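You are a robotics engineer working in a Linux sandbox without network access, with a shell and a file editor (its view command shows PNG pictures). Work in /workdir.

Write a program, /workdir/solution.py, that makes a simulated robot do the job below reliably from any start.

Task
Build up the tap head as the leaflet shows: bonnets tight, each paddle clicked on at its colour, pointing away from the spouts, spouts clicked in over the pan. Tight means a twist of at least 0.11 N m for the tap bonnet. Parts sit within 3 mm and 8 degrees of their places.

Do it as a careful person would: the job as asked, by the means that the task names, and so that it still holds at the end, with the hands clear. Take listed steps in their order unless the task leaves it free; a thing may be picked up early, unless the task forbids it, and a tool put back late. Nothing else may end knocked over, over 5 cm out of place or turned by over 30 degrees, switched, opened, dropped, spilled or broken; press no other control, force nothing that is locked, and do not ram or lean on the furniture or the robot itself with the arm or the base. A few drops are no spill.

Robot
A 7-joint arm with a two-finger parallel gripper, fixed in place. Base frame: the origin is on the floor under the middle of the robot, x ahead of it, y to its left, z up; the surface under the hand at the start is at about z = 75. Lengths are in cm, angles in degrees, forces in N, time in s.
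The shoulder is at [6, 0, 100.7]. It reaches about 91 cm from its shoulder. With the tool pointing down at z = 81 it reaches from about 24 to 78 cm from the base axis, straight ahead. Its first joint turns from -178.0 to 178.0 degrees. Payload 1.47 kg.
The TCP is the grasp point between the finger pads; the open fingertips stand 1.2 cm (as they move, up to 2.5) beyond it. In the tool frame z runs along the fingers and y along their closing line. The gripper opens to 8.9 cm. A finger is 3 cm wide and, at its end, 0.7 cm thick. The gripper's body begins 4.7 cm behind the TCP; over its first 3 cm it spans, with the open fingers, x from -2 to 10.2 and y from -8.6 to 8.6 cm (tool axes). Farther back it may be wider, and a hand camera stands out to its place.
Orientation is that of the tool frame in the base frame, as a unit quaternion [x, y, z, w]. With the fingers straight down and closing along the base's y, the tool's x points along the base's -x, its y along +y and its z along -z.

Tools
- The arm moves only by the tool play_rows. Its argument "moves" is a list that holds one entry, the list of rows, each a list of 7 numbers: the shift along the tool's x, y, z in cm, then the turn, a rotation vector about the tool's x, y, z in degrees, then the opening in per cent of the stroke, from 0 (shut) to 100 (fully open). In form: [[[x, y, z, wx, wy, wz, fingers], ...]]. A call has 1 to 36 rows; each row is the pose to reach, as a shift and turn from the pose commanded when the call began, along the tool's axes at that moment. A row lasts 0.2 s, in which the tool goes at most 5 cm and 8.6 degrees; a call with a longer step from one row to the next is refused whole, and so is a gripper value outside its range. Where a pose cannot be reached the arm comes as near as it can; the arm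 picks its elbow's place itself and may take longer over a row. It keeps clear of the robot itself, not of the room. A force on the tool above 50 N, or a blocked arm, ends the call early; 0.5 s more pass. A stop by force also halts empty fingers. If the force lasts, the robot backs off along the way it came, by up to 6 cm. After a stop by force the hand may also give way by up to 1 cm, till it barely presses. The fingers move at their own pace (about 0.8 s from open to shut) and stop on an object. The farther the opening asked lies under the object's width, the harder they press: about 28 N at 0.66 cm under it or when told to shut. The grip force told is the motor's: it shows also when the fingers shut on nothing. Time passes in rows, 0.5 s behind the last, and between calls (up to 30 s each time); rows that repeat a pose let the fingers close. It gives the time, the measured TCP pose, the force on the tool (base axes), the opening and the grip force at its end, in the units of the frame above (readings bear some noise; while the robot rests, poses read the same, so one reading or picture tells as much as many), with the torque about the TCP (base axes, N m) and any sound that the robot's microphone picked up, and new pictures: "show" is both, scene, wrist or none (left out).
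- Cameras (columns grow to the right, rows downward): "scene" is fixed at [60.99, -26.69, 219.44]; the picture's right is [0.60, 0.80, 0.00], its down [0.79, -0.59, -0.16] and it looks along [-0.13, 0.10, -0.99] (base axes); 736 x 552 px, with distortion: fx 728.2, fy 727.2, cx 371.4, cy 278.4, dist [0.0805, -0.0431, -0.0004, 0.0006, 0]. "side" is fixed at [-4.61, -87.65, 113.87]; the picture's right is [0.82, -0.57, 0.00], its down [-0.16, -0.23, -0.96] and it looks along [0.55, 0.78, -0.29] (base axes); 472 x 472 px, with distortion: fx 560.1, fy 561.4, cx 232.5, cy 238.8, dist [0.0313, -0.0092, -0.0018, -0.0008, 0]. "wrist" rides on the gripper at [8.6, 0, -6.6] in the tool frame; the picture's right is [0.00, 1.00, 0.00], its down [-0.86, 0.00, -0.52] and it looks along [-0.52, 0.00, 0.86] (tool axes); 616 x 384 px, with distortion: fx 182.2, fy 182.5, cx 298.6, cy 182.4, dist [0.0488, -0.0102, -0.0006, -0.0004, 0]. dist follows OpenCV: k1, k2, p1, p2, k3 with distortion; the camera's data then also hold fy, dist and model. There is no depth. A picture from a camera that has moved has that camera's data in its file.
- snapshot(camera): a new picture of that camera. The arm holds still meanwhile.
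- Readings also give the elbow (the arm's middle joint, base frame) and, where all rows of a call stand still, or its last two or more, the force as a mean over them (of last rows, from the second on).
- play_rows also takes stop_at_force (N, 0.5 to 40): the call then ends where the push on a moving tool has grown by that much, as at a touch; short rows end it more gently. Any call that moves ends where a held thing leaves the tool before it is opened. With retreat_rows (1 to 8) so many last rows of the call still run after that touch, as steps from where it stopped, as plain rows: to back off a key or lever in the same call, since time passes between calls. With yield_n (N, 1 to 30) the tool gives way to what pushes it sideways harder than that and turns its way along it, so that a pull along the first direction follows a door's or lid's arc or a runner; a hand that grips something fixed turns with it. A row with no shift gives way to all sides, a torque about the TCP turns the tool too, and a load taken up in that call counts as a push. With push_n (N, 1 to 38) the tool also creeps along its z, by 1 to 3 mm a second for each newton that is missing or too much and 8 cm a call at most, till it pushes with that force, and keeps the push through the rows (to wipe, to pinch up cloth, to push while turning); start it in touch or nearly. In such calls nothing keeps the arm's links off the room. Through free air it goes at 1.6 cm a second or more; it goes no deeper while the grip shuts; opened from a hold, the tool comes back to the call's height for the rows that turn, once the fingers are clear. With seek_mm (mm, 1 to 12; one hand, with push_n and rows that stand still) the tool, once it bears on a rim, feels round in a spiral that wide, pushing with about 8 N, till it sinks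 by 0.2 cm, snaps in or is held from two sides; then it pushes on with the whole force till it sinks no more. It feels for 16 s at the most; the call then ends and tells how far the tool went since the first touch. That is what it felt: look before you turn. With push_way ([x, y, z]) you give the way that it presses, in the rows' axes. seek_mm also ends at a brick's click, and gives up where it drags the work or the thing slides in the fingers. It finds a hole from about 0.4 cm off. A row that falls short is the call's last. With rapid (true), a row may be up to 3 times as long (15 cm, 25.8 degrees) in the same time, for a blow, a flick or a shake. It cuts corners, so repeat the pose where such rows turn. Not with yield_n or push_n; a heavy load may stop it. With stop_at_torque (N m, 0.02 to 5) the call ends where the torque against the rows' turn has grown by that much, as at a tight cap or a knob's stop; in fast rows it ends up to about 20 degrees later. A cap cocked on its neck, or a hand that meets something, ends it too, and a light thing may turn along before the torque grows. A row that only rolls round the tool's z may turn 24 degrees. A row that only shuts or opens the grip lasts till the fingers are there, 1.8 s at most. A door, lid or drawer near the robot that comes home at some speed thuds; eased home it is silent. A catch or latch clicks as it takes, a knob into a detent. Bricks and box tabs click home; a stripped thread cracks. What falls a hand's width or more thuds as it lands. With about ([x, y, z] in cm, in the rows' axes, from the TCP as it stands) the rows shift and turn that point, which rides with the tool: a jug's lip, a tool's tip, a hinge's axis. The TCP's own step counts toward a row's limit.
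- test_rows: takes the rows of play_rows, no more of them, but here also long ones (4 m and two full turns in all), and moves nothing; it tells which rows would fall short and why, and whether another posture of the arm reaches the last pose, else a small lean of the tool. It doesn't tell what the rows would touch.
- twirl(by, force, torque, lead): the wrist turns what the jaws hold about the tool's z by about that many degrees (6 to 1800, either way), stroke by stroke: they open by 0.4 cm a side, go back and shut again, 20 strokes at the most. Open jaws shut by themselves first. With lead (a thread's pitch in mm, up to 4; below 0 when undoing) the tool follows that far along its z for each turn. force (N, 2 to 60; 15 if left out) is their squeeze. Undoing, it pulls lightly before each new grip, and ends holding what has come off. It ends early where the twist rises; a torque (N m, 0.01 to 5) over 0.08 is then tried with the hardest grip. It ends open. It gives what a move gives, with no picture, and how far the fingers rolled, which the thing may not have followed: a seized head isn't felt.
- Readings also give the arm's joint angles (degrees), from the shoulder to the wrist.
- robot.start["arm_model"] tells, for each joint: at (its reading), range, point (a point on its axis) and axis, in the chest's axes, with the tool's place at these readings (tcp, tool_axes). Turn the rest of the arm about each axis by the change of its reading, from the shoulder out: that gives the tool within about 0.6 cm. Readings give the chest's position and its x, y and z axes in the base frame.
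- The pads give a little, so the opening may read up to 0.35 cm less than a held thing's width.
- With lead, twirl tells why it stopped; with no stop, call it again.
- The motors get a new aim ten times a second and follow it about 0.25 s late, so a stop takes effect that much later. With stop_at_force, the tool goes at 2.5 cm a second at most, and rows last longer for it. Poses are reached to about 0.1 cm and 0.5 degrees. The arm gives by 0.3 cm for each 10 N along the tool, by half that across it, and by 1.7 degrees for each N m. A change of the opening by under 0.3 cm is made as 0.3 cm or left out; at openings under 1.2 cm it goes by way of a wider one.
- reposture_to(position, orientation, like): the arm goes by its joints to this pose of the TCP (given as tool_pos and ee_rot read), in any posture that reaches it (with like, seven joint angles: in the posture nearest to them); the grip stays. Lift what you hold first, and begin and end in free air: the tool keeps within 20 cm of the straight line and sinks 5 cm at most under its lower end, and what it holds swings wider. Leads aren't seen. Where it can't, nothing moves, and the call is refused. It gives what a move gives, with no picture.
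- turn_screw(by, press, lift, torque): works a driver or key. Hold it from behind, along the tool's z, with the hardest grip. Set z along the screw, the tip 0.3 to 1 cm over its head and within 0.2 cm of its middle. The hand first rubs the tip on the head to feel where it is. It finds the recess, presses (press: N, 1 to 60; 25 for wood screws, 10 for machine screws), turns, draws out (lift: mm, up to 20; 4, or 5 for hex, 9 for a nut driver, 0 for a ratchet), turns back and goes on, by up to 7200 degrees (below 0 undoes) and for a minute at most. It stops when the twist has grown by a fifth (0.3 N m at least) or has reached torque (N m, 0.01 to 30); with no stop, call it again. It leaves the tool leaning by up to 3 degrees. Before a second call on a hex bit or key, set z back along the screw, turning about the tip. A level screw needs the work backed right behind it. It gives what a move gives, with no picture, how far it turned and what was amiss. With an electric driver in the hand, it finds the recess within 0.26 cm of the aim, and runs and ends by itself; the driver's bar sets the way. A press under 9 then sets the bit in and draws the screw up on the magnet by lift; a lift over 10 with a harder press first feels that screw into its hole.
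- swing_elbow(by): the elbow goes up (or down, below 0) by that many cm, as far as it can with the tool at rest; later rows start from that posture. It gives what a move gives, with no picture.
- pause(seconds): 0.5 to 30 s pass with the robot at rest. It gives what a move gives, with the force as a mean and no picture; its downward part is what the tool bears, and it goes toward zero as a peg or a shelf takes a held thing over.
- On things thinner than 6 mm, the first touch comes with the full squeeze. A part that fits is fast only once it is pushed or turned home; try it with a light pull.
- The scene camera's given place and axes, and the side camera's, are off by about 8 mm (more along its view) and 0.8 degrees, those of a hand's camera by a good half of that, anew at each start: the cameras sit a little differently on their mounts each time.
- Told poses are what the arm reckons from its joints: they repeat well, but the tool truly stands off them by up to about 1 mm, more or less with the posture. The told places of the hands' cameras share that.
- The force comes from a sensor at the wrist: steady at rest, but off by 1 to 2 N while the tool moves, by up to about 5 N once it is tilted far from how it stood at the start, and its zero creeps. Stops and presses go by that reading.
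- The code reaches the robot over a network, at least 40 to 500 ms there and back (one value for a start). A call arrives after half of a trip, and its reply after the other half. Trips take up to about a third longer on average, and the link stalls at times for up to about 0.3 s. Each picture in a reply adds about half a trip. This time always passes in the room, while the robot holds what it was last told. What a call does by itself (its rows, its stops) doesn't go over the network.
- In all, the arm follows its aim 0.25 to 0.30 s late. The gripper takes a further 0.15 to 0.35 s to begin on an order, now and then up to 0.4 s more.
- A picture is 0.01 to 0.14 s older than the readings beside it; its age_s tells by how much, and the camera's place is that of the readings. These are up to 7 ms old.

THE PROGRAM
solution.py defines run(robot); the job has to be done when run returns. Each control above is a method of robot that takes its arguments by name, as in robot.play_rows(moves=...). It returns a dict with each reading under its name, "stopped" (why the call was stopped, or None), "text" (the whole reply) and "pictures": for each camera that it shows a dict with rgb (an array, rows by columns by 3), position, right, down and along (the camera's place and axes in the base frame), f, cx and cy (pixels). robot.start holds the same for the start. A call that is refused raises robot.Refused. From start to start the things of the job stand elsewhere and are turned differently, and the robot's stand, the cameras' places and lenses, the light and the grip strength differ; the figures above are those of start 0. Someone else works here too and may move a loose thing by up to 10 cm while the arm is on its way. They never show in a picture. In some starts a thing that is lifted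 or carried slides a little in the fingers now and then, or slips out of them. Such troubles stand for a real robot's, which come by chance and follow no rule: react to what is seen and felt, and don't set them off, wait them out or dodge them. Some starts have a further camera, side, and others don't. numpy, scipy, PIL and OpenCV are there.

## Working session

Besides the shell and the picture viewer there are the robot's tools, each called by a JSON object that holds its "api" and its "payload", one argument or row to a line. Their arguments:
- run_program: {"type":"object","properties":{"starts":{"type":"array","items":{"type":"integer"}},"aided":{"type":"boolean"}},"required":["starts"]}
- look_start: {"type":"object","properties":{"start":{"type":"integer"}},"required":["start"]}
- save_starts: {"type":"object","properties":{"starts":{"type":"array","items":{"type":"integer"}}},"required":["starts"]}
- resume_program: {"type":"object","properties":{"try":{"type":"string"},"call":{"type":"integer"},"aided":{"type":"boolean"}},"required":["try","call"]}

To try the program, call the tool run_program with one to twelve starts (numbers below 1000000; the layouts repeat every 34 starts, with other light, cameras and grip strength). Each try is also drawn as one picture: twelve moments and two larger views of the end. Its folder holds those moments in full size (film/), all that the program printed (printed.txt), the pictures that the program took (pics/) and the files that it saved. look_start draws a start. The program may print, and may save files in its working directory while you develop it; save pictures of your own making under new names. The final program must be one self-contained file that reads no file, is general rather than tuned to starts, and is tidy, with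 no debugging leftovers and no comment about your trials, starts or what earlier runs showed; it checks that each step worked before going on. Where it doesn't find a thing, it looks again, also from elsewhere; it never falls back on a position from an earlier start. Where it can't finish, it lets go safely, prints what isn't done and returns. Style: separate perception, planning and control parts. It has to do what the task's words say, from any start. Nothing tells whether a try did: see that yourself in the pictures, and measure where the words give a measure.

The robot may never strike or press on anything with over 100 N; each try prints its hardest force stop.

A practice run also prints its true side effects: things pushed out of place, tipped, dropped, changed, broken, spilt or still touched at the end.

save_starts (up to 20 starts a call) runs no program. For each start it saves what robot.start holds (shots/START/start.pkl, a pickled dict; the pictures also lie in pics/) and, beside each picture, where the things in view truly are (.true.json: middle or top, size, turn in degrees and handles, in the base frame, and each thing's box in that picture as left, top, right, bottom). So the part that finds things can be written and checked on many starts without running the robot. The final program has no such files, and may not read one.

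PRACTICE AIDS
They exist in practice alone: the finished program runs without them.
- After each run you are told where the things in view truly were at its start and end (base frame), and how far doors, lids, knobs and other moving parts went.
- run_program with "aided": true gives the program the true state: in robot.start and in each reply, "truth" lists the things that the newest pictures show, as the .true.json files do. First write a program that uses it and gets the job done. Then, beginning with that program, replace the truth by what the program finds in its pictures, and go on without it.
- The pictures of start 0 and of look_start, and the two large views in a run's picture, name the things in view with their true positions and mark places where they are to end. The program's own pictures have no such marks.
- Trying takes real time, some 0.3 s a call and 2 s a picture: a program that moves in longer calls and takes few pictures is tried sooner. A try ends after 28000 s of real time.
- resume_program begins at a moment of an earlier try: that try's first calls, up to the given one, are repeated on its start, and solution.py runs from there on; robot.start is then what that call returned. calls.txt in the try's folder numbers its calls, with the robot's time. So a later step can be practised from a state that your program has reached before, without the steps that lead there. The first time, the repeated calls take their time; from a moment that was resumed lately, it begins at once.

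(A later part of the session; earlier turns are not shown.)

```bash
cd /workdir; wc -l src/*; ls dev runs | head -80
```

```text
  138 src/00_head.py
   88 src/05_kinds.py
  152 src/10_view.py
  134 src/20_taphead.py
   89 src/25_fit.py
   68 src/27_spring.py
  285 src/30_bench.py
  103 src/50_kin.py
  272 src/55_plan.py
  131 src/70_arm.py
  340 src/80_job.py
 1800 total
dev:
ba0.py
base.py
build.py
cam.py
inhand.py
meas.py
py
rl.py
sheet.py
shim.py
show.py
sol.py
spdata.py
springs.py
x0.npy

runs:
003_start0
004_start0
005_start0
006_start0
007_start0
008_start0
009_start0
010_start0
011_start0
012_start0
013_start0
014_start1
014_start10
014_start16
014_start5
015_start34
015_start36
015_start39
015_start45
015_start48
015_start50
015_start53
015_start55
015_start58
015_start59
015_start62
015_start66
016_start0
016_start1
017_start78
017_start79
017_start80
017_start82
017_start83
017_start87
017_start89
017_start92
017_start93
017_start96
```

```bash
cd /workdir; cat src/00_head.py src/05_kinds.py src/10_view.py
```

```text
"""Builds up the dispenser tap head: pan, grille, plungers, springs, bonnets, paddles, spouts.

Lengths are in cm, angles in degrees, forces in N. The file has four parts: geometry,
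perception (hand camera), planning (grasps, free places, paths) and control (arm and job).
"""
import heapq
from dataclasses import dataclass, field, replace
from functools import lru_cache, partial
from itertools import islice, product

import cv2
import numpy as np
from scipy.optimize import least_squares
from scipy.spatial import ConvexHull
from scipy.spatial.transform import Rotation

# =============================================================================
# Geometry
# =============================================================================

UP = np.array([0.0, 0.0, 1.0])
TOOL_DOWN = np.diag([-1.0, 1.0, -1.0])
BENCH_Z = 75.0
FULL_OPENING = 8.87

# The tap head, in its own frame: origin on the bench under the middle valve,
# x away from the pan, y along the row of valves.
VALVE_YS = (8.5, 0.0, -8.5)
DECK_Z = 4.0
NECK_Z = 6.9
STEM_Z = 9.2                                     # top of a seated plunger
MARK_X, MARK_DY, MARK_SIDE = -2.4, -2.8, 1.4
SOCKET_X, SOCKET_RADIUS = -4.0, 0.55
POCKET_X, POCKET_Z = -10.15, 0.6
STATION_HALF_WIDTH = 44.0                        # tape lines part it from the next stations
COLOURS = ("red", "yellow", "blue")


class Trouble(Exception):
    """A step did not work out."""


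def unit(v):
    return np.asarray(v, float) / np.linalg.norm(v)


def wrap(angle):
    return (angle + 180.0) % 360.0 - 180.0


def heading(v):
    return float(np.degrees(np.arctan2(v[1], v[0])))


def turn(vector):
    """Rotation matrix of a rotation vector in degrees."""
    return cv2.Rodrigues(np.radians(np.asarray(vector, float)))[0]


def turn_vector(matrix):
    return Rotation.from_matrix(matrix).as_rotvec(degrees=True)


def about_z(angle):
    return turn([0.0, 0.0, angle])


def tool_axes(yaw, pitch=0.0):
    """Fingers down; the hand camera trails the heading `yaw` and rises with `pitch`."""
    return about_z(yaw) @ TOOL_DOWN @ turn([0.0, pitch, 0.0])


def fingertip_reach(opening):
    """How far the fingertips stand beyond the TCP: they swing on 5.5 cm links."""
    return float(np.sqrt(5.5 ** 2 - (opening / 2 - 0.89) ** 2)) - 3.0


@dataclass(frozen=True)
class Pose:
    p: np.ndarray
    R: np.ndarray

    @staticmethod
    def flat(x, y, z, yaw=0.0):
        return Pose(np.array([x, y, z], float), about_z(yaw))

    @property
    def yaw(self):
        return heading(self.R[:, 0])

    def at(self, points):
        return np.asarray(points, float) @ self.R.T + self.p

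    def local(self, points):
        return (np.asarray(points, float) - self.p) @ self.R

    def inverse(self):
        return Pose(-self.R.T @ self.p, self.R.T)

    def __matmul__(self, other):
        return Pose(self.at(other.p), self.R @ other.R)

    def shifted(self, offset):
        return Pose(self.p + np.asarray(offset, float), self.R)

    def raised(self, height):
        return self.shifted(height * UP)

    def at_height(self, z):
        return self.raised(z - self.p[2])


def box(x, y, z):
    return np.array([[a, b, c] for a in x for b in y for c in z], float)


def ring(radius, z, count=24):
    a = np.arange(count) * 2 * np.pi / count
    return np.stack([radius * np.cos(a), radius * np.sin(a), np.full(count, float(z))], 1)


def cylinder(radius, low, high):
    return np.vstack([ring(radius, low), ring(radius, high)])


def finger_solids(opening):
    """Convex pieces of the two fingers and their links, in the tool frame."""
    pad, tip = opening / 2, fingertip_reach(opening)
    one = [box((-1.5, 1.5), (pad, pad + 0.7), (tip - 1.8, tip)),
           box((-1.5, 1.5), (pad, pad + 1.15), (tip - 5.4, tip - 1.8)),
           np.vstack([box((-1.8, 1.8), (pad + 0.3, pad + 1.6), (tip - 4.1,)),
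                      box((-1.8, 1.8), (pad + 0.3, pad + 4.3), (tip - 6.4,)),
                      box((-1.8, 1.8), (1.0, max(6.5, pad + 4.3)), (-6.0,))])]
    return one + [solid * [1, -1, 1] for solid in one]


HAND_BODY = [box((-2.0, 3.9), (-6.5, 6.5), (-7.7, -4.7)), box((3.9, 10.4), (-4.8, 4.8), (-9.5, -4.7)),
             box((-4.0, 5.0), (-6.0, 6.0), (-16.0, -7.7)), cylinder(4.8, -29.0, -16.0)]


def tube(path, radius):
    """Convex pieces of a round tube along a path of (x, z) points."""
    path = np.asarray(path, float)
    along = np.gradient(path, axis=0)
    hoops = [ring(radius, 0, 12) @ turn([0, np.degrees(np.arctan2(dx, dz)), 0]).T + [x, 0, z]
             for (x, z), (dx, dz) in zip(path, along)]
    return [np.vstack(pair) for pair in zip(hoops, hoops[1:])]


@dataclass(frozen=True, eq=False)
class Kind:
    """A sort of thing. Its frame stands under its axis and lies as the head's does once it is fitted."""
    name: str
    solids: list                                 # its bulk, in convex pieces
    looks: list                                  # groups of convex pieces whose outlines show as edges
    round: bool = False                          # the same from all sides

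    @property
    def height(self):
        return max(solid[:, 2].max() for solid in self.solids)


@dataclass(eq=False)
class Thing:
    kind: Kind
    pose: Pose
    colour: str = ""
    support: float = 0.0                         # how well pictures bear its pose out, 0 to 1

    @property
    def solids(self):
        return [self.pose.at(solid) for solid in self.kind.solids]

    @property
    def middle(self):
        corners = np.vstack(self.solids)
        return (corners.min(0) + corners.max(0)) / 2

    @property
    def top(self):
        return np.vstack(self.solids)[:, 2].max()

    @property
    def name(self):
        return f"{self.colour} {self.kind.name}".strip()

    @property
    def upright(self):
        return self.pose.R[2, 2] > 0.9


def face(half_x, half_y, z):
    return box((-half_x, half_x), (-half_y, half_y), (z,))


def slab(half_x, half_y, low, high):
    return box((-half_x, half_x), (-half_y, half_y), (low, high))


SPOUT_PATH = [(0, 2.3), (0, 4.6)] + [(3 * np.cos(a) - 3, 4.9 + 3 * np.sin(a)) for a in np.linspace(0, np.pi, 9)]
SPOUT_SOLIDS = [cylinder(0.5, 0, 1.7), cylinder(0.8, 1.7, 2.3)] + tube(SPOUT_PATH + [(-6, 4.4)], 0.5)
PLUNGER_SOLIDS = [cylinder(0.8, 0, 1.0), cylinder(0.3, 1.0, 4.6)]
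PADDLE_SOLIDS = [cylinder(1.08, 0, 1.9),
                 np.vstack([box((0.5,), (-0.8, 0.8), (1.1, 1.8)), box((4.75,), (-0.8, 0.8), (0.3, 0.85))])]

PAN = Kind("pan", [slab(2.8, 12.0, 0, 2.0)], [[face(2.77, 11.97, 2.0)]])
GRILLE = Kind("grille", [slab(2.35, 11.55, 0, 1.7), slab(1.6, 0.3, 1.7, 3.2)], [[face(2.35, 11.52, 1.65)]])
PLUNGER = Kind("plunger", PLUNGER_SOLIDS, [PLUNGER_SOLIDS], round=True)
SPRING = Kind("spring", [cylinder(0.7, 0, 1.5)], [[cylinder(0.7, 0, 1.5)], [ring(0.52, 1.5)]], round=True)
BONNET = Kind("bonnet", [cylinder(1.57, 0, 1.8)],
              [[cylinder(1.57, 0, 1.8)], [ring(1.57, 1.8)], [ring(0.38, 1.8)]], round=True)
PADDLE = Kind("paddle", PADDLE_SOLIDS, [PADDLE_SOLIDS])
SPOUT = Kind("spout", SPOUT_SOLIDS, [SPOUT_SOLIDS[1:]])
RACK = Kind("spout rack", [slab(2.0, 9.0, 0, 1.8)], [[face(2.0, 9.0, 1.8)]])
PEG_PLATE = Kind("peg plate", [slab(2.0, 8.0, 0, 1.0)], [[face(2.0, 8.0, 1.0)]])
RACK_HOLES = (-6.0, 0.0, 6.0)
SPOUT_LEAN = 3.0                                 # a spout leans toward its outlet in the rack's loose hole
BLOCK = box((-5.95, 2.7), (-13.4, 13.4), (0, DECK_Z))
LUGS = box((-6.0, -3.4), (-15.5, 15.5), (0, 0.7))
POCKET = [box((-13.6, -5.95), (-13.4, 13.4), (0, POCKET_Z))] + [box(x, y, (0, 1.25)) for x, y in (
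    ((-13.6, -13.1), (-13.4, 13.4)), ((-7.2, -5.95), (-13.4, 13.4)),
    ((-13.6, -5.95), (-13.4, -12.1)), ((-13.6, -5.95), (12.1, 13.4)))]
VALVES = [cylinder(radius, DECK_Z, top) + [0, y, 0] for y in VALVE_YS for radius, top in ((1.5, 5.5), (1.18, NECK_Z))]
TAP_HEAD = Kind("tap head", [BLOCK, LUGS] + POCKET + VALVES, [])


# =============================================================================
# Perception: pictures
# =============================================================================

@dataclass
class Rig:
    """What is known of the hand camera; refined once the tap head has been seen."""
    mount: Pose                                  # the told camera frame in the tool frame
    error: Pose = field(default_factory=lambda: Pose(np.zeros(3), np.eye(3)))
    wood: np.ndarray = None                      # chroma of the bench top
    white: np.ndarray = None                     # chroma of the tap head's deck


def told_camera(picture):
    u, _, vt = np.linalg.svd(np.array([picture["right"], picture["down"], picture["along"]]).T)
    return Pose(np.array(picture["position"], float), u @ vt)


def told_tool(reading):
    return Pose(np.array(reading["tool_pos"], float), Rotation.from_quat(reading["ee_rot"]).as_matrix())


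def chroma(rgb):
    """Log ratios red/green and blue/green, which shade and exposure leave alone."""
    log = np.log(np.asarray(rgb, np.float32) + 6.0)
    return np.stack([log[..., 0] - log[..., 1], log[..., 2] - log[..., 1]], -1)


def ramp(value, zero, one):
    return np.clip((value - zero) / (one - zero), 0.0, 1.0).astype(np.float32)


def lookup(image, pixels, outside=0.0):
    """Bilinear samples of an image at an array of (column, row) positions."""
    flat = np.asarray(pixels, np.float32).reshape(-1, 2)
    count = len(flat)
    grid = np.resize(flat, (count // 1024 + 1, min(count, 1024), 2))
    values = cv2.remap(image, grid, None, cv2.INTER_LINEAR,
                       borderMode=cv2.BORDER_CONSTANT, borderValue=(outside,) * 4)
    values = values.reshape((-1,) + image.shape[2:])[:count]
    return values.reshape(pixels.shape[:-1] + image.shape[2:])


def plane_grid(pose, half_x, half_y, step):
    """Points on the x-y plane of a pose; the first index runs along its x."""
    xs, ys = (np.arange(-round(h / step), round(h / step) + 1) * step for h in (half_x, half_y))
    x, y = np.meshgrid(xs, ys, indexing="ij")
    return pose.at(np.stack([x, y, np.zeros_like(x)], -1))


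class View:
    """One picture of the hand camera with its geometry."""

    def __init__(self, picture, opening, rig):
        self.rgb = np.asarray(picture["rgb"], np.float32)[..., :3]
        self.told = told_camera(picture)
        self.opening, self.rig = opening, rig
        self.focal = np.array([picture["f"], picture.get("fy", picture["f"])], float)
        self.centre = np.array([picture["cx"], picture["cy"]], float)
        self.dist = np.array(picture.get("dist", np.zeros(5)), float)
        self._maps = {}

    @property
    def camera(self):
        return self.told @ self.rig.error

    @property
    def tool(self):
        return self.told @ self.rig.mount.inverse()

    def project(self, points, camera=None):
        q = (camera or self.camera).local(points)
        depth = np.maximum(q[..., 2], 0.1)
        x, y = q[..., 0] / depth, q[..., 1] / depth
        r2 = np.minimum(x * x + y * y, 4.0)
        k1, k2, p1, p2, k3 = self.dist
        gain = 1 + r2 * (k1 + r2 * (k2 + r2 * k3))
        bent = np.stack([x * gain + 2 * p1 * x * y + p2 * (r2 + 2 * x * x),
                         y * gain + p1 * (r2 + 2 * y * y) + 2 * p2 * x * y], -1)
        return np.where(q[..., 2:] > 0.1, np.clip(bent, -20, 20) * self.focal + self.centre, -4000.0)

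    def on_level(self, pixels, z):
        """Where the rays through some pixels meet the level z."""
        bent = (np.asarray(pixels, float).reshape(-1, 1, 2) - self.centre) / self.focal
        straight = cv2.undistortPointsIter(bent, np.eye(3), self.dist, None, None, (3, 30, 1e-6))
        rays = np.c_[straight.reshape(-1, 2), np.ones(len(bent))] @ self.camera.R.T
        return self.camera.p + rays * ((z - self.camera.p[2]) / np.minimum(rays[:, 2:], -1e-3))

    def sample(self, image, points, outside=0.0):
        return lookup(image, self.project(points), outside)

    def paint(self, solids, grow=0):
        """Mask of the pixels that some convex solids cover."""
        mask = np.zeros(self.rgb.shape[:2], np.uint8)
        for solid in solids:
            pixels = self.project(solid)
            pixels = pixels[pixels[:, 0] > -3999]
            if len(pixels) > 2:
                hull = cv2.convexHull(np.round(pixels * 16).astype(np.int32))
                cv2.fillConvexPoly(mask, hull, 1, shift=4)
        return cv2.dilate(mask, np.ones((2 * grow + 1,) * 2, np.uint8))

    def map(self, name):
        """A per-pixel map by its name in PIXEL_MAPS, worked out once."""
        if name not in self._maps:
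            self._maps[name] = PIXEL_MAPS[name](self)
        return self._maps[name]

    def forget(self):
        self._maps.clear()


def open_map(view):
    """1 where the hand itself does not block the picture."""
    body = box((-2.0, 3.9), (-5.5, 5.5), (-4.7, -7.0))
    solids = [view.tool.at(s) for s in finger_solids(view.opening) + [body]]
    return 1.0 - view.paint(solids, 1 if view.rig.wood is not None else 10).astype(np.float32)


def tint_map(view):
    """Chroma as (u, v): anything grey is near (0, 0), the bench's wood near (1, 0)."""
    dx, dy = view.rig.wood - view.rig.white
    return ((view.map("chroma") - view.rig.white) @ np.array([[dx, -dy], [dy, dx]]) / (dx * dx + dy * dy)).astype(np.float32)


def solid_map(view):
    """1 where something other than the bench's wood shows."""
    u, v = np.moveaxis(view.map("tint"), -1, 0)
    other = np.maximum.reduce([ramp(u, 0.7, 0.35), ramp(np.abs(v), 0.18, 0.45), ramp(u, 1.45, 1.9)])
    light = view.map("light")
    around = cv2.medianBlur(light.astype(np.uint8), 31).astype(np.float32) + 5
    other = np.maximum(other, ramp(light / around, 0.55, 0.35))
    return cv2.morphologyEx(other, cv2.MORPH_CLOSE, np.ones((3, 3), np.uint8))


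def shine_map(view):
    """High on thin streaks, light or dark, such as chrome shows."""
    light = view.map("light")
    streaks = np.abs(light - cv2.medianBlur(light.astype(np.uint8), 15)) / view.map("level")
    return cv2.GaussianBlur(np.minimum(streaks, 0.5), (0, 0), 1.5)


PIXEL_MAPS = {
    "open": open_map,
    "chroma": lambda view: chroma(cv2.GaussianBlur(view.rgb, (0, 0), 0.6)),
    "light": lambda view: view.rgb.mean(-1),
    "level": lambda view: float(np.percentile(view.map("light"), 70)),
    "tint": tint_map,
    "solid": solid_map,
    "shine": shine_map,
    "dark": lambda view: ramp(cv2.GaussianBlur(view.map("light"), (0, 0), 2.0) / view.map("level"), 0.7, 0.55),
}
```

```bash
cd /workdir; cat src/20_taphead.py src/25_fit.py src/27_spring.py
```

```text
# =============================================================================
# Perception: the tap head, which also serves to calibrate the hand camera
# =============================================================================

@dataclass
class Head:
    pose: Pose
    colours: tuple                               # colour of each valve, in the order of VALVE_YS

    def spot(self, x, y, z):
        return self.pose @ Pose.flat(x, y, z)


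def mark_strength(rgb, colour):
    """How strongly pixels show a mark's colour; linear, so that edges stay in place."""
    red, green, blue = np.moveaxis(rgb, -1, 0)
    return {"red": red - green, "yellow": (red + green) / 2 - blue, "blue": blue - red}[colour]


def mark_candidates(view):
    """For each colour, the places on the deck's level of small blobs amid something pale."""
    points = plane_grid(Pose.flat(*view.camera.p[:2], BENCH_Z + DECK_Z), 48, 48, 0.25)
    rgb = view.sample(view.rgb, points)
    around = chroma(cv2.medianBlur(rgb.astype(np.uint8), 15))
    red, blue = np.moveaxis(chroma(cv2.blur(rgb, (3, 3))) - around, -1, 0)
    pale = (np.abs(around[..., 0] - around[..., 1]) < 0.45) & (view.sample(view.map("open"), points) > 0.99)
    found = []
    for mask in ((red > 0.3) & (blue > -0.3), (blue < -0.35) & (red < 0.35), blue - red > 0.3):
        count, labels, stats, _ = cv2.connectedComponentsWithStats((mask & pale).astype(np.uint8))
        found.append([points[labels == k].mean(0) for k in range(1, count) if 9 < stats[k, cv2.CC_STAT_AREA] < 80])
    return found


def shows_sockets(view, pose):
    """Whether a plain deck with three dark spout sockets lies at a pose."""
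    deck = view.sample(view.map("light"), pose.at([[x, y, DECK_Z] for x in (-0.5, 1) for y in (-4.25, 4.25)]))
    holes = [view.sample(view.map("light"), plane_grid(pose @ Pose.flat(SOCKET_X, y, DECK_Z), 0.6, 0.6, 0.2)).min()
             for y in VALVE_YS]
    return deck.min() > 0.6 * deck.max() and max(holes) < 0.7 * np.median(deck)


def find_head(view, shoulder):
    """The tap head from its three colour marks in a row, or None."""
    found = mark_candidates(view)
    best, best_misfit = None, 0.9
    for index in np.ndindex(*(len(places) for places in found)):
        marks = np.array([places[i] for places, i in zip(found, index)])
        middle = marks.mean(0)
        along = np.linalg.svd(marks - middle)[2][0]
        if np.cross(middle - shoulder, along)[2] < 0:
            along = -along
        order = np.argsort(-(marks @ along))
        misfit = np.linalg.norm(marks[order] - middle - np.outer(VALVE_YS, along), axis=1).max()
        if misfit < best_misfit:
            pose = Pose.flat(*middle, heading(along) - 90) @ Pose.flat(-MARK_X, -MARK_DY, -DECK_Z)
            if shows_sockets(view, pose):
                best, best_misfit = Head(pose, tuple(COLOURS[i] for i in order)), misfit
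    return best


def blob_centre(view, spot, strength, area, search):
    """Pixel of the middle of a flat patch of known area near a spot, or None if it isn't whole."""
    step = 0.06
    points = plane_grid(spot, search, search, step)
    pixels = view.project(points)
    value = strength(lookup(view.rgb, pixels))
    value = value - np.median(value)
    peak = np.percentile(value, 100 * (1 - 0.4 * area / (2 * search) ** 2))
    if peak < 12:
        return None
    count, labels, stats, _ = cv2.connectedComponentsWithStats((value > peak / 2).astype(np.uint8))
    label = 1 + np.argmin(np.abs(stats[1:count, cv2.CC_STAT_AREA] * step ** 2 - area))
    sides = stats[label, 2:4] * step
    if abs(stats[label, cv2.CC_STAT_AREA] * step ** 2 / area - 1) > 0.3 or sides.max() > 1.3 * sides.min():
        return None
    near = cv2.dilate((labels == label).astype(np.uint8), np.ones((7, 7), np.uint8))
    if (lookup(view.map("open"), pixels)[near > 0] < 0.99).any():
        return None
    weight = ramp(value / peak, 0.25, 0.75) * near
    return view.project((points * weight[..., None]).sum((0, 1)) / weight.sum())


def head_features(view, head, search=1.4):
    """(point in the head's frame, pixel) of each colour mark and spout socket that shows whole."""
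    wanted = []
    for y, colour in zip(VALVE_YS, head.colours):
        wanted.append(((MARK_X, y + MARK_DY, DECK_Z), lambda rgb, c=colour: mark_strength(rgb, c),
                       MARK_SIDE ** 2, search))
        wanted.append(((SOCKET_X, y, DECK_Z), lambda rgb: -rgb.mean(-1),
                       np.pi * SOCKET_RADIUS ** 2, search - 0.3))
    seen = [(np.array(point), blob_centre(view, head.spot(*point), *how)) for point, *how in wanted]
    return [(point, pixel) for point, pixel in seen if pixel is not None]


def calibrate(views, head, rig):
    """Fits the camera's mounting error and the head's pose together. Gives the misfit in pixels."""
    def unpack(v):
        return Pose(v[:3], turn(v[3:6])), Pose.flat(*v[6:])

    prior = np.array([0.6, 0.6, 0.8, 0.8, 0.8, 0.8])
    values = np.r_[rig.error.p, turn_vector(rig.error.R), head.pose.p, head.pose.yaw]
    misfit = np.inf
    for search in (2.4, 1.4, 1.4):
        seen = [(view, *map(np.array, zip(*found))) for view in views
                if (found := head_features(view, head, search))]
        if sum(len(points) for _, points, _ in seen) < 2 * len(views):
            return np.inf

        def residuals(v):
            error, pose = unpack(v)
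            off = [(view.project(pose.at(points), view.told @ error) - pixels).ravel()
                   for view, points, pixels in seen]
            return np.concatenate(off + [0.3 * v[:6] / prior, [0.3 * (v[8] - BENCH_Z) / 0.15]])

        result = least_squares(residuals, values, loss="soft_l1", f_scale=0.4)
        values, misfit = result.x, float(np.median(np.abs(result.fun)))
        rig.error, head.pose = unpack(values)
    return misfit


def learn_colours(views, head, rig):
    """Takes the chroma of the deck and of the bench from pictures of the head."""
    deck = head.pose.at([[x, y, DECK_Z] for x in (-1, 0, 1) for y in (-12, -4.25, 4.25, 12)])
    bench = plane_grid(head.spot(-8, 0, 0), 18, 35, 1.0).reshape(-1, 3)
    whites, others = [], []
    for view in views:
        for points, samples in ((deck, whites), (bench, others)):
            samples.append(view.sample(view.map("chroma"), points)[view.sample(view.map("open"), points) > 0.99])
        view.forget()
    rig.white = np.median(np.vstack(whites), 0)
    others = np.vstack(others)
    rig.wood = np.median(others[(others - rig.white) @ [1.0, -1.0] > 0.35], 0)




# =============================================================================
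# Perception: fitting a thing's outline to pictures
# =============================================================================

def outline(view, solids):
    """Points on the outline of some convex solids that a view shows, and their outward pixel directions."""
    eye = view.camera.p

    def flatten(points):
        return (points[:, :2] - eye[:2]) / np.maximum(eye[2] - points[:, 2:], 0.5) * view.focal[0]

    hulls = [solid[cv2.convexHull(flatten(solid).astype(np.float32), returnPoints=False)[:, 0]] for solid in solids]
    points, normals = [], []
    for hull in hulls:
        loop = np.vstack([hull, hull[:1]])
        lengths = np.r_[0, np.cumsum(np.linalg.norm(np.diff(flatten(loop), axis=0), axis=1))]
        marks = np.arange(0.7, lengths[-1] - 0.1, 1.5)
        here, ahead = (np.stack([np.interp(m, lengths, c) for c in loop.T], 1) for m in (marks, marks + 0.1))
        bare = np.ones(len(here), bool)
        for other in hulls:
            if other is not hull:
                corners = flatten(other)
                sides = np.roll(corners, -1, 0) - corners
                inward = sides[:, ::-1] * [-1, 1] / (np.linalg.norm(sides, axis=1, keepdims=True) + 1e-9)
                bare &= (flatten(here) @ inward.T - (corners * inward).sum(1)).min(1) < -0.3
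        along = view.project(ahead) - view.project(here)
        points.append(here[bare])
        normals.append((along[:, ::-1] * [-1, 1] / (np.linalg.norm(along, axis=1, keepdims=True) + 1e-9))[bare])
    points, normals = np.vstack(points), np.vstack(normals)
    pixels = view.project(points)
    shown = np.all([lookup(view.map("open"), pixels + t * normals) > 0.99 for t in (-2, 3)], 0)
    return points[shown], normals[shown]


def edge_profiles(view, pixels, normals, offsets):
    """How much each offset along each normal looks like an edge; changes of hue count most."""
    inner, outer = (lookup(view.rgb, pixels[:, None] + normals[:, None] * (offsets + shift)[:, None])
                    for shift in (-0.9, 0.9))
    grey = (inner - outer).mean(-1, keepdims=True)
    contrast = np.linalg.norm(inner - outer - grey, axis=-1) + 0.3 * np.abs(grey[..., 0])
    return np.tanh(contrast / (0.25 * view.map("level")))


def fit_outline(kind, pose, views, freedoms, rounds=2):
    """Moves a pose till the thing's outline lies on edges. Gives the pose and how well edges bear it out.

    Each freedom is (shift, turn) in the base frame: the farthest that the pose may be off in that way.
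    """
    def moved(pose, amounts):
        shift, spin = np.tensordot(amounts, freedoms, 1)
        return Pose(pose.p + shift, turn(spin) @ pose.R)

    freedoms = np.array(freedoms, float)
    count, support = len(freedoms), 0.0
    lattice = np.array(list(np.ndindex(*[9 if count < 4 else 5] * count)), float)
    lattice = 2 * lattice / lattice.max() - 1
    for _ in range(rounds):
        seen = []
        for view in views:
            points, normals = map(np.vstack, zip(*(outline(view, [pose.at(s) for s in group]) for group in kind.looks)))
            pixels, own = view.project(points), pose.local(points)
            slopes = [((view.project(moved(pose, 0.1 * e).at(own)) - pixels) * normals).sum(1) * 10 for e in np.eye(count)]
            seen.append((view, pixels, normals, np.array(slopes).T))
        slopes = np.vstack([s[3] for s in seen])
        if len(slopes) < 10:
            return pose, 0.0
        reach = np.ceil(1.4 * np.abs(slopes).sum(1).max())
        offsets = np.arange(-reach, reach + 0.1, 0.25)
        edges = np.vstack([edge_profiles(*s[:3], offsets) for s in seen if len(s[1])]).astype(np.float32)
        amounts = np.zeros(count)
        for size in (1.0, 0.3, 0.09):
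            blur = max(2.4, size * np.percentile(np.abs(slopes), 90) * 0.7)
            smooth = cv2.GaussianBlur(edges, (0, 0), blur, sigmaY=1e-3)
            trials = amounts + size * lattice
            columns = np.clip(np.round((trials @ slopes.T + reach) * 4).astype(int), 0, len(offsets) - 1)
            scores = smooth[np.arange(len(slopes)), columns].mean(1)
            best = np.argmax(scores - 0.005 * (trials ** 2).sum(1))
            amounts, support = trials[best], float(scores[best])
        pose, freedoms = moved(pose, amounts), freedoms * 0.4
    return pose, support


def on_bench(kind, upright, shift, spin):
    """The freedoms of a thing that rests on something level."""
    still = np.zeros(3)
    ways = [([shift, 0, 0], still), ([0, shift, 0], still)]
    return ways if kind.round and upright else ways + [(still, spin * UP)]
# =============================================================================
# Perception: springs, seen closely from above
# =============================================================================

COIL_STEP = 0.05                                 # cell size of the flattened picture
COIL_PITCH = 0.25
HELIX_ANGLE = 3.6


def offset(image, shift):
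    """The flattened picture as it is at some shift (cm) from each cell."""
    warp = np.c_[np.eye(2), -np.asarray(shift)[1::-1] / COIL_STEP]
    return cv2.warpAffine(image, warp, image.shape[::-1], borderMode=cv2.BORDER_REPLICATE)


def ring_scores(light):
    """How much each cell looks like the middle of a bright coil round a darker hole."""
    smooth = cv2.GaussianBlur(light, (0, 0), 0.8)
    sides = []
    for direction in ring(1.0, 0, 20):
        hole, coil, outside = (offset(smooth, direction * radius) for radius in (0.40, 0.61, 0.82))
        sides.append(0.6 * np.tanh((coil - hole) / 0.2) + 0.4 * np.tanh(np.abs(coil - outside) / 0.2))
    return np.sort(sides, 0)[:13].mean(0)


def stripe_scores(light):
    """How strongly the turns of a lying spring show round each cell, and the heading across them."""
    detail = cv2.GaussianBlur(light, (0, 0), 0.7) - cv2.GaussianBlur(light, (0, 0), 2.0)
    x, y = np.indices(light.shape) * COIL_STEP
    scores, directions = [], ring(1.0, 0, 48)[:24]
    for along in directions:
        phase = (2 * np.pi / COIL_PITCH * (x * along[0] + y * along[1])).astype(np.float32)
        across = np.cross(UP, along)
        waves = [cv2.GaussianBlur(detail * f(phase), (0, 0), 2.2) for f in (np.cos, np.sin)]
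        waves = [sum(offset(wave, across * side) for side in (-0.3, -0.1, 0.1, 0.3)) / 4 for wave in waves]
        turns = [np.hypot(*(offset(wave, along * step) for wave in waves)) for step in np.arange(-0.5, 0.6, 0.25)]
        scores.append(1 / np.mean(1 / (np.array(turns) + 1e-3), 0))
    scores = np.array(scores)
    weights = np.maximum(scores - 0.6 * scores.max(0), 0)
    doubled = np.tensordot((directions @ [1, 1j, 0]) ** 2, weights, 1)
    return scores.max(0) / 0.04, np.angle(doubled, deg=True) / 2


def springs_in(view, area, half_x, half_y, floor_at):
    """The springs, standing or lying, that a close view shows on a patch round a pose; the clearest first."""
    points = plane_grid(area.raised(1.4), half_x + 1, half_y + 1, COIL_STEP)
    light = np.log(view.sample(view.map("light"), points) + 0.15 * view.map("level"))
    shown = cv2.erode(view.sample(view.map("open"), points), disc(15), borderValue=0) > 0.99
    rings, (stripes, headings) = ring_scores(light), stripe_scores(light)
    found = []
    for scores, least in ((rings, 0.48), (stripes, 0.3)):
        peaks = (scores == cv2.dilate(scores, disc(25))) & (scores > least) & shown
        for cell in sorted(map(tuple, np.argwhere(peaks)), key=lambda cell: -scores[cell]):
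            near = np.linalg.norm(points - points[cell], axis=-1) < (0.15 if scores is rings else 0.5)
            weights = near * np.maximum(scores - 0.8 * scores[cell], 0)
            seen = np.tensordot(weights, points, 2) / weights.sum()
            floor = floor_at(seen)
            top = view.on_level(view.project(seen), floor + (1.4 if scores is rings else 1.25))[0]
            pose = Pose.flat(*top[:2], floor)
            if scores is stripes:
                axis = about_z(area.yaw + headings[cell] + HELIX_ANGLE) @ turn([0, 90, 0])
                pose = Pose(pose.p + 0.7 * UP - 0.75 * axis[:, 2], axis)
            spring = Thing(SPRING, pose, support=float(scores[cell]))
            if all(np.linalg.norm(spring.middle - other.middle) > 1.25 for other in found):
                found.append(spring)
    return found
```

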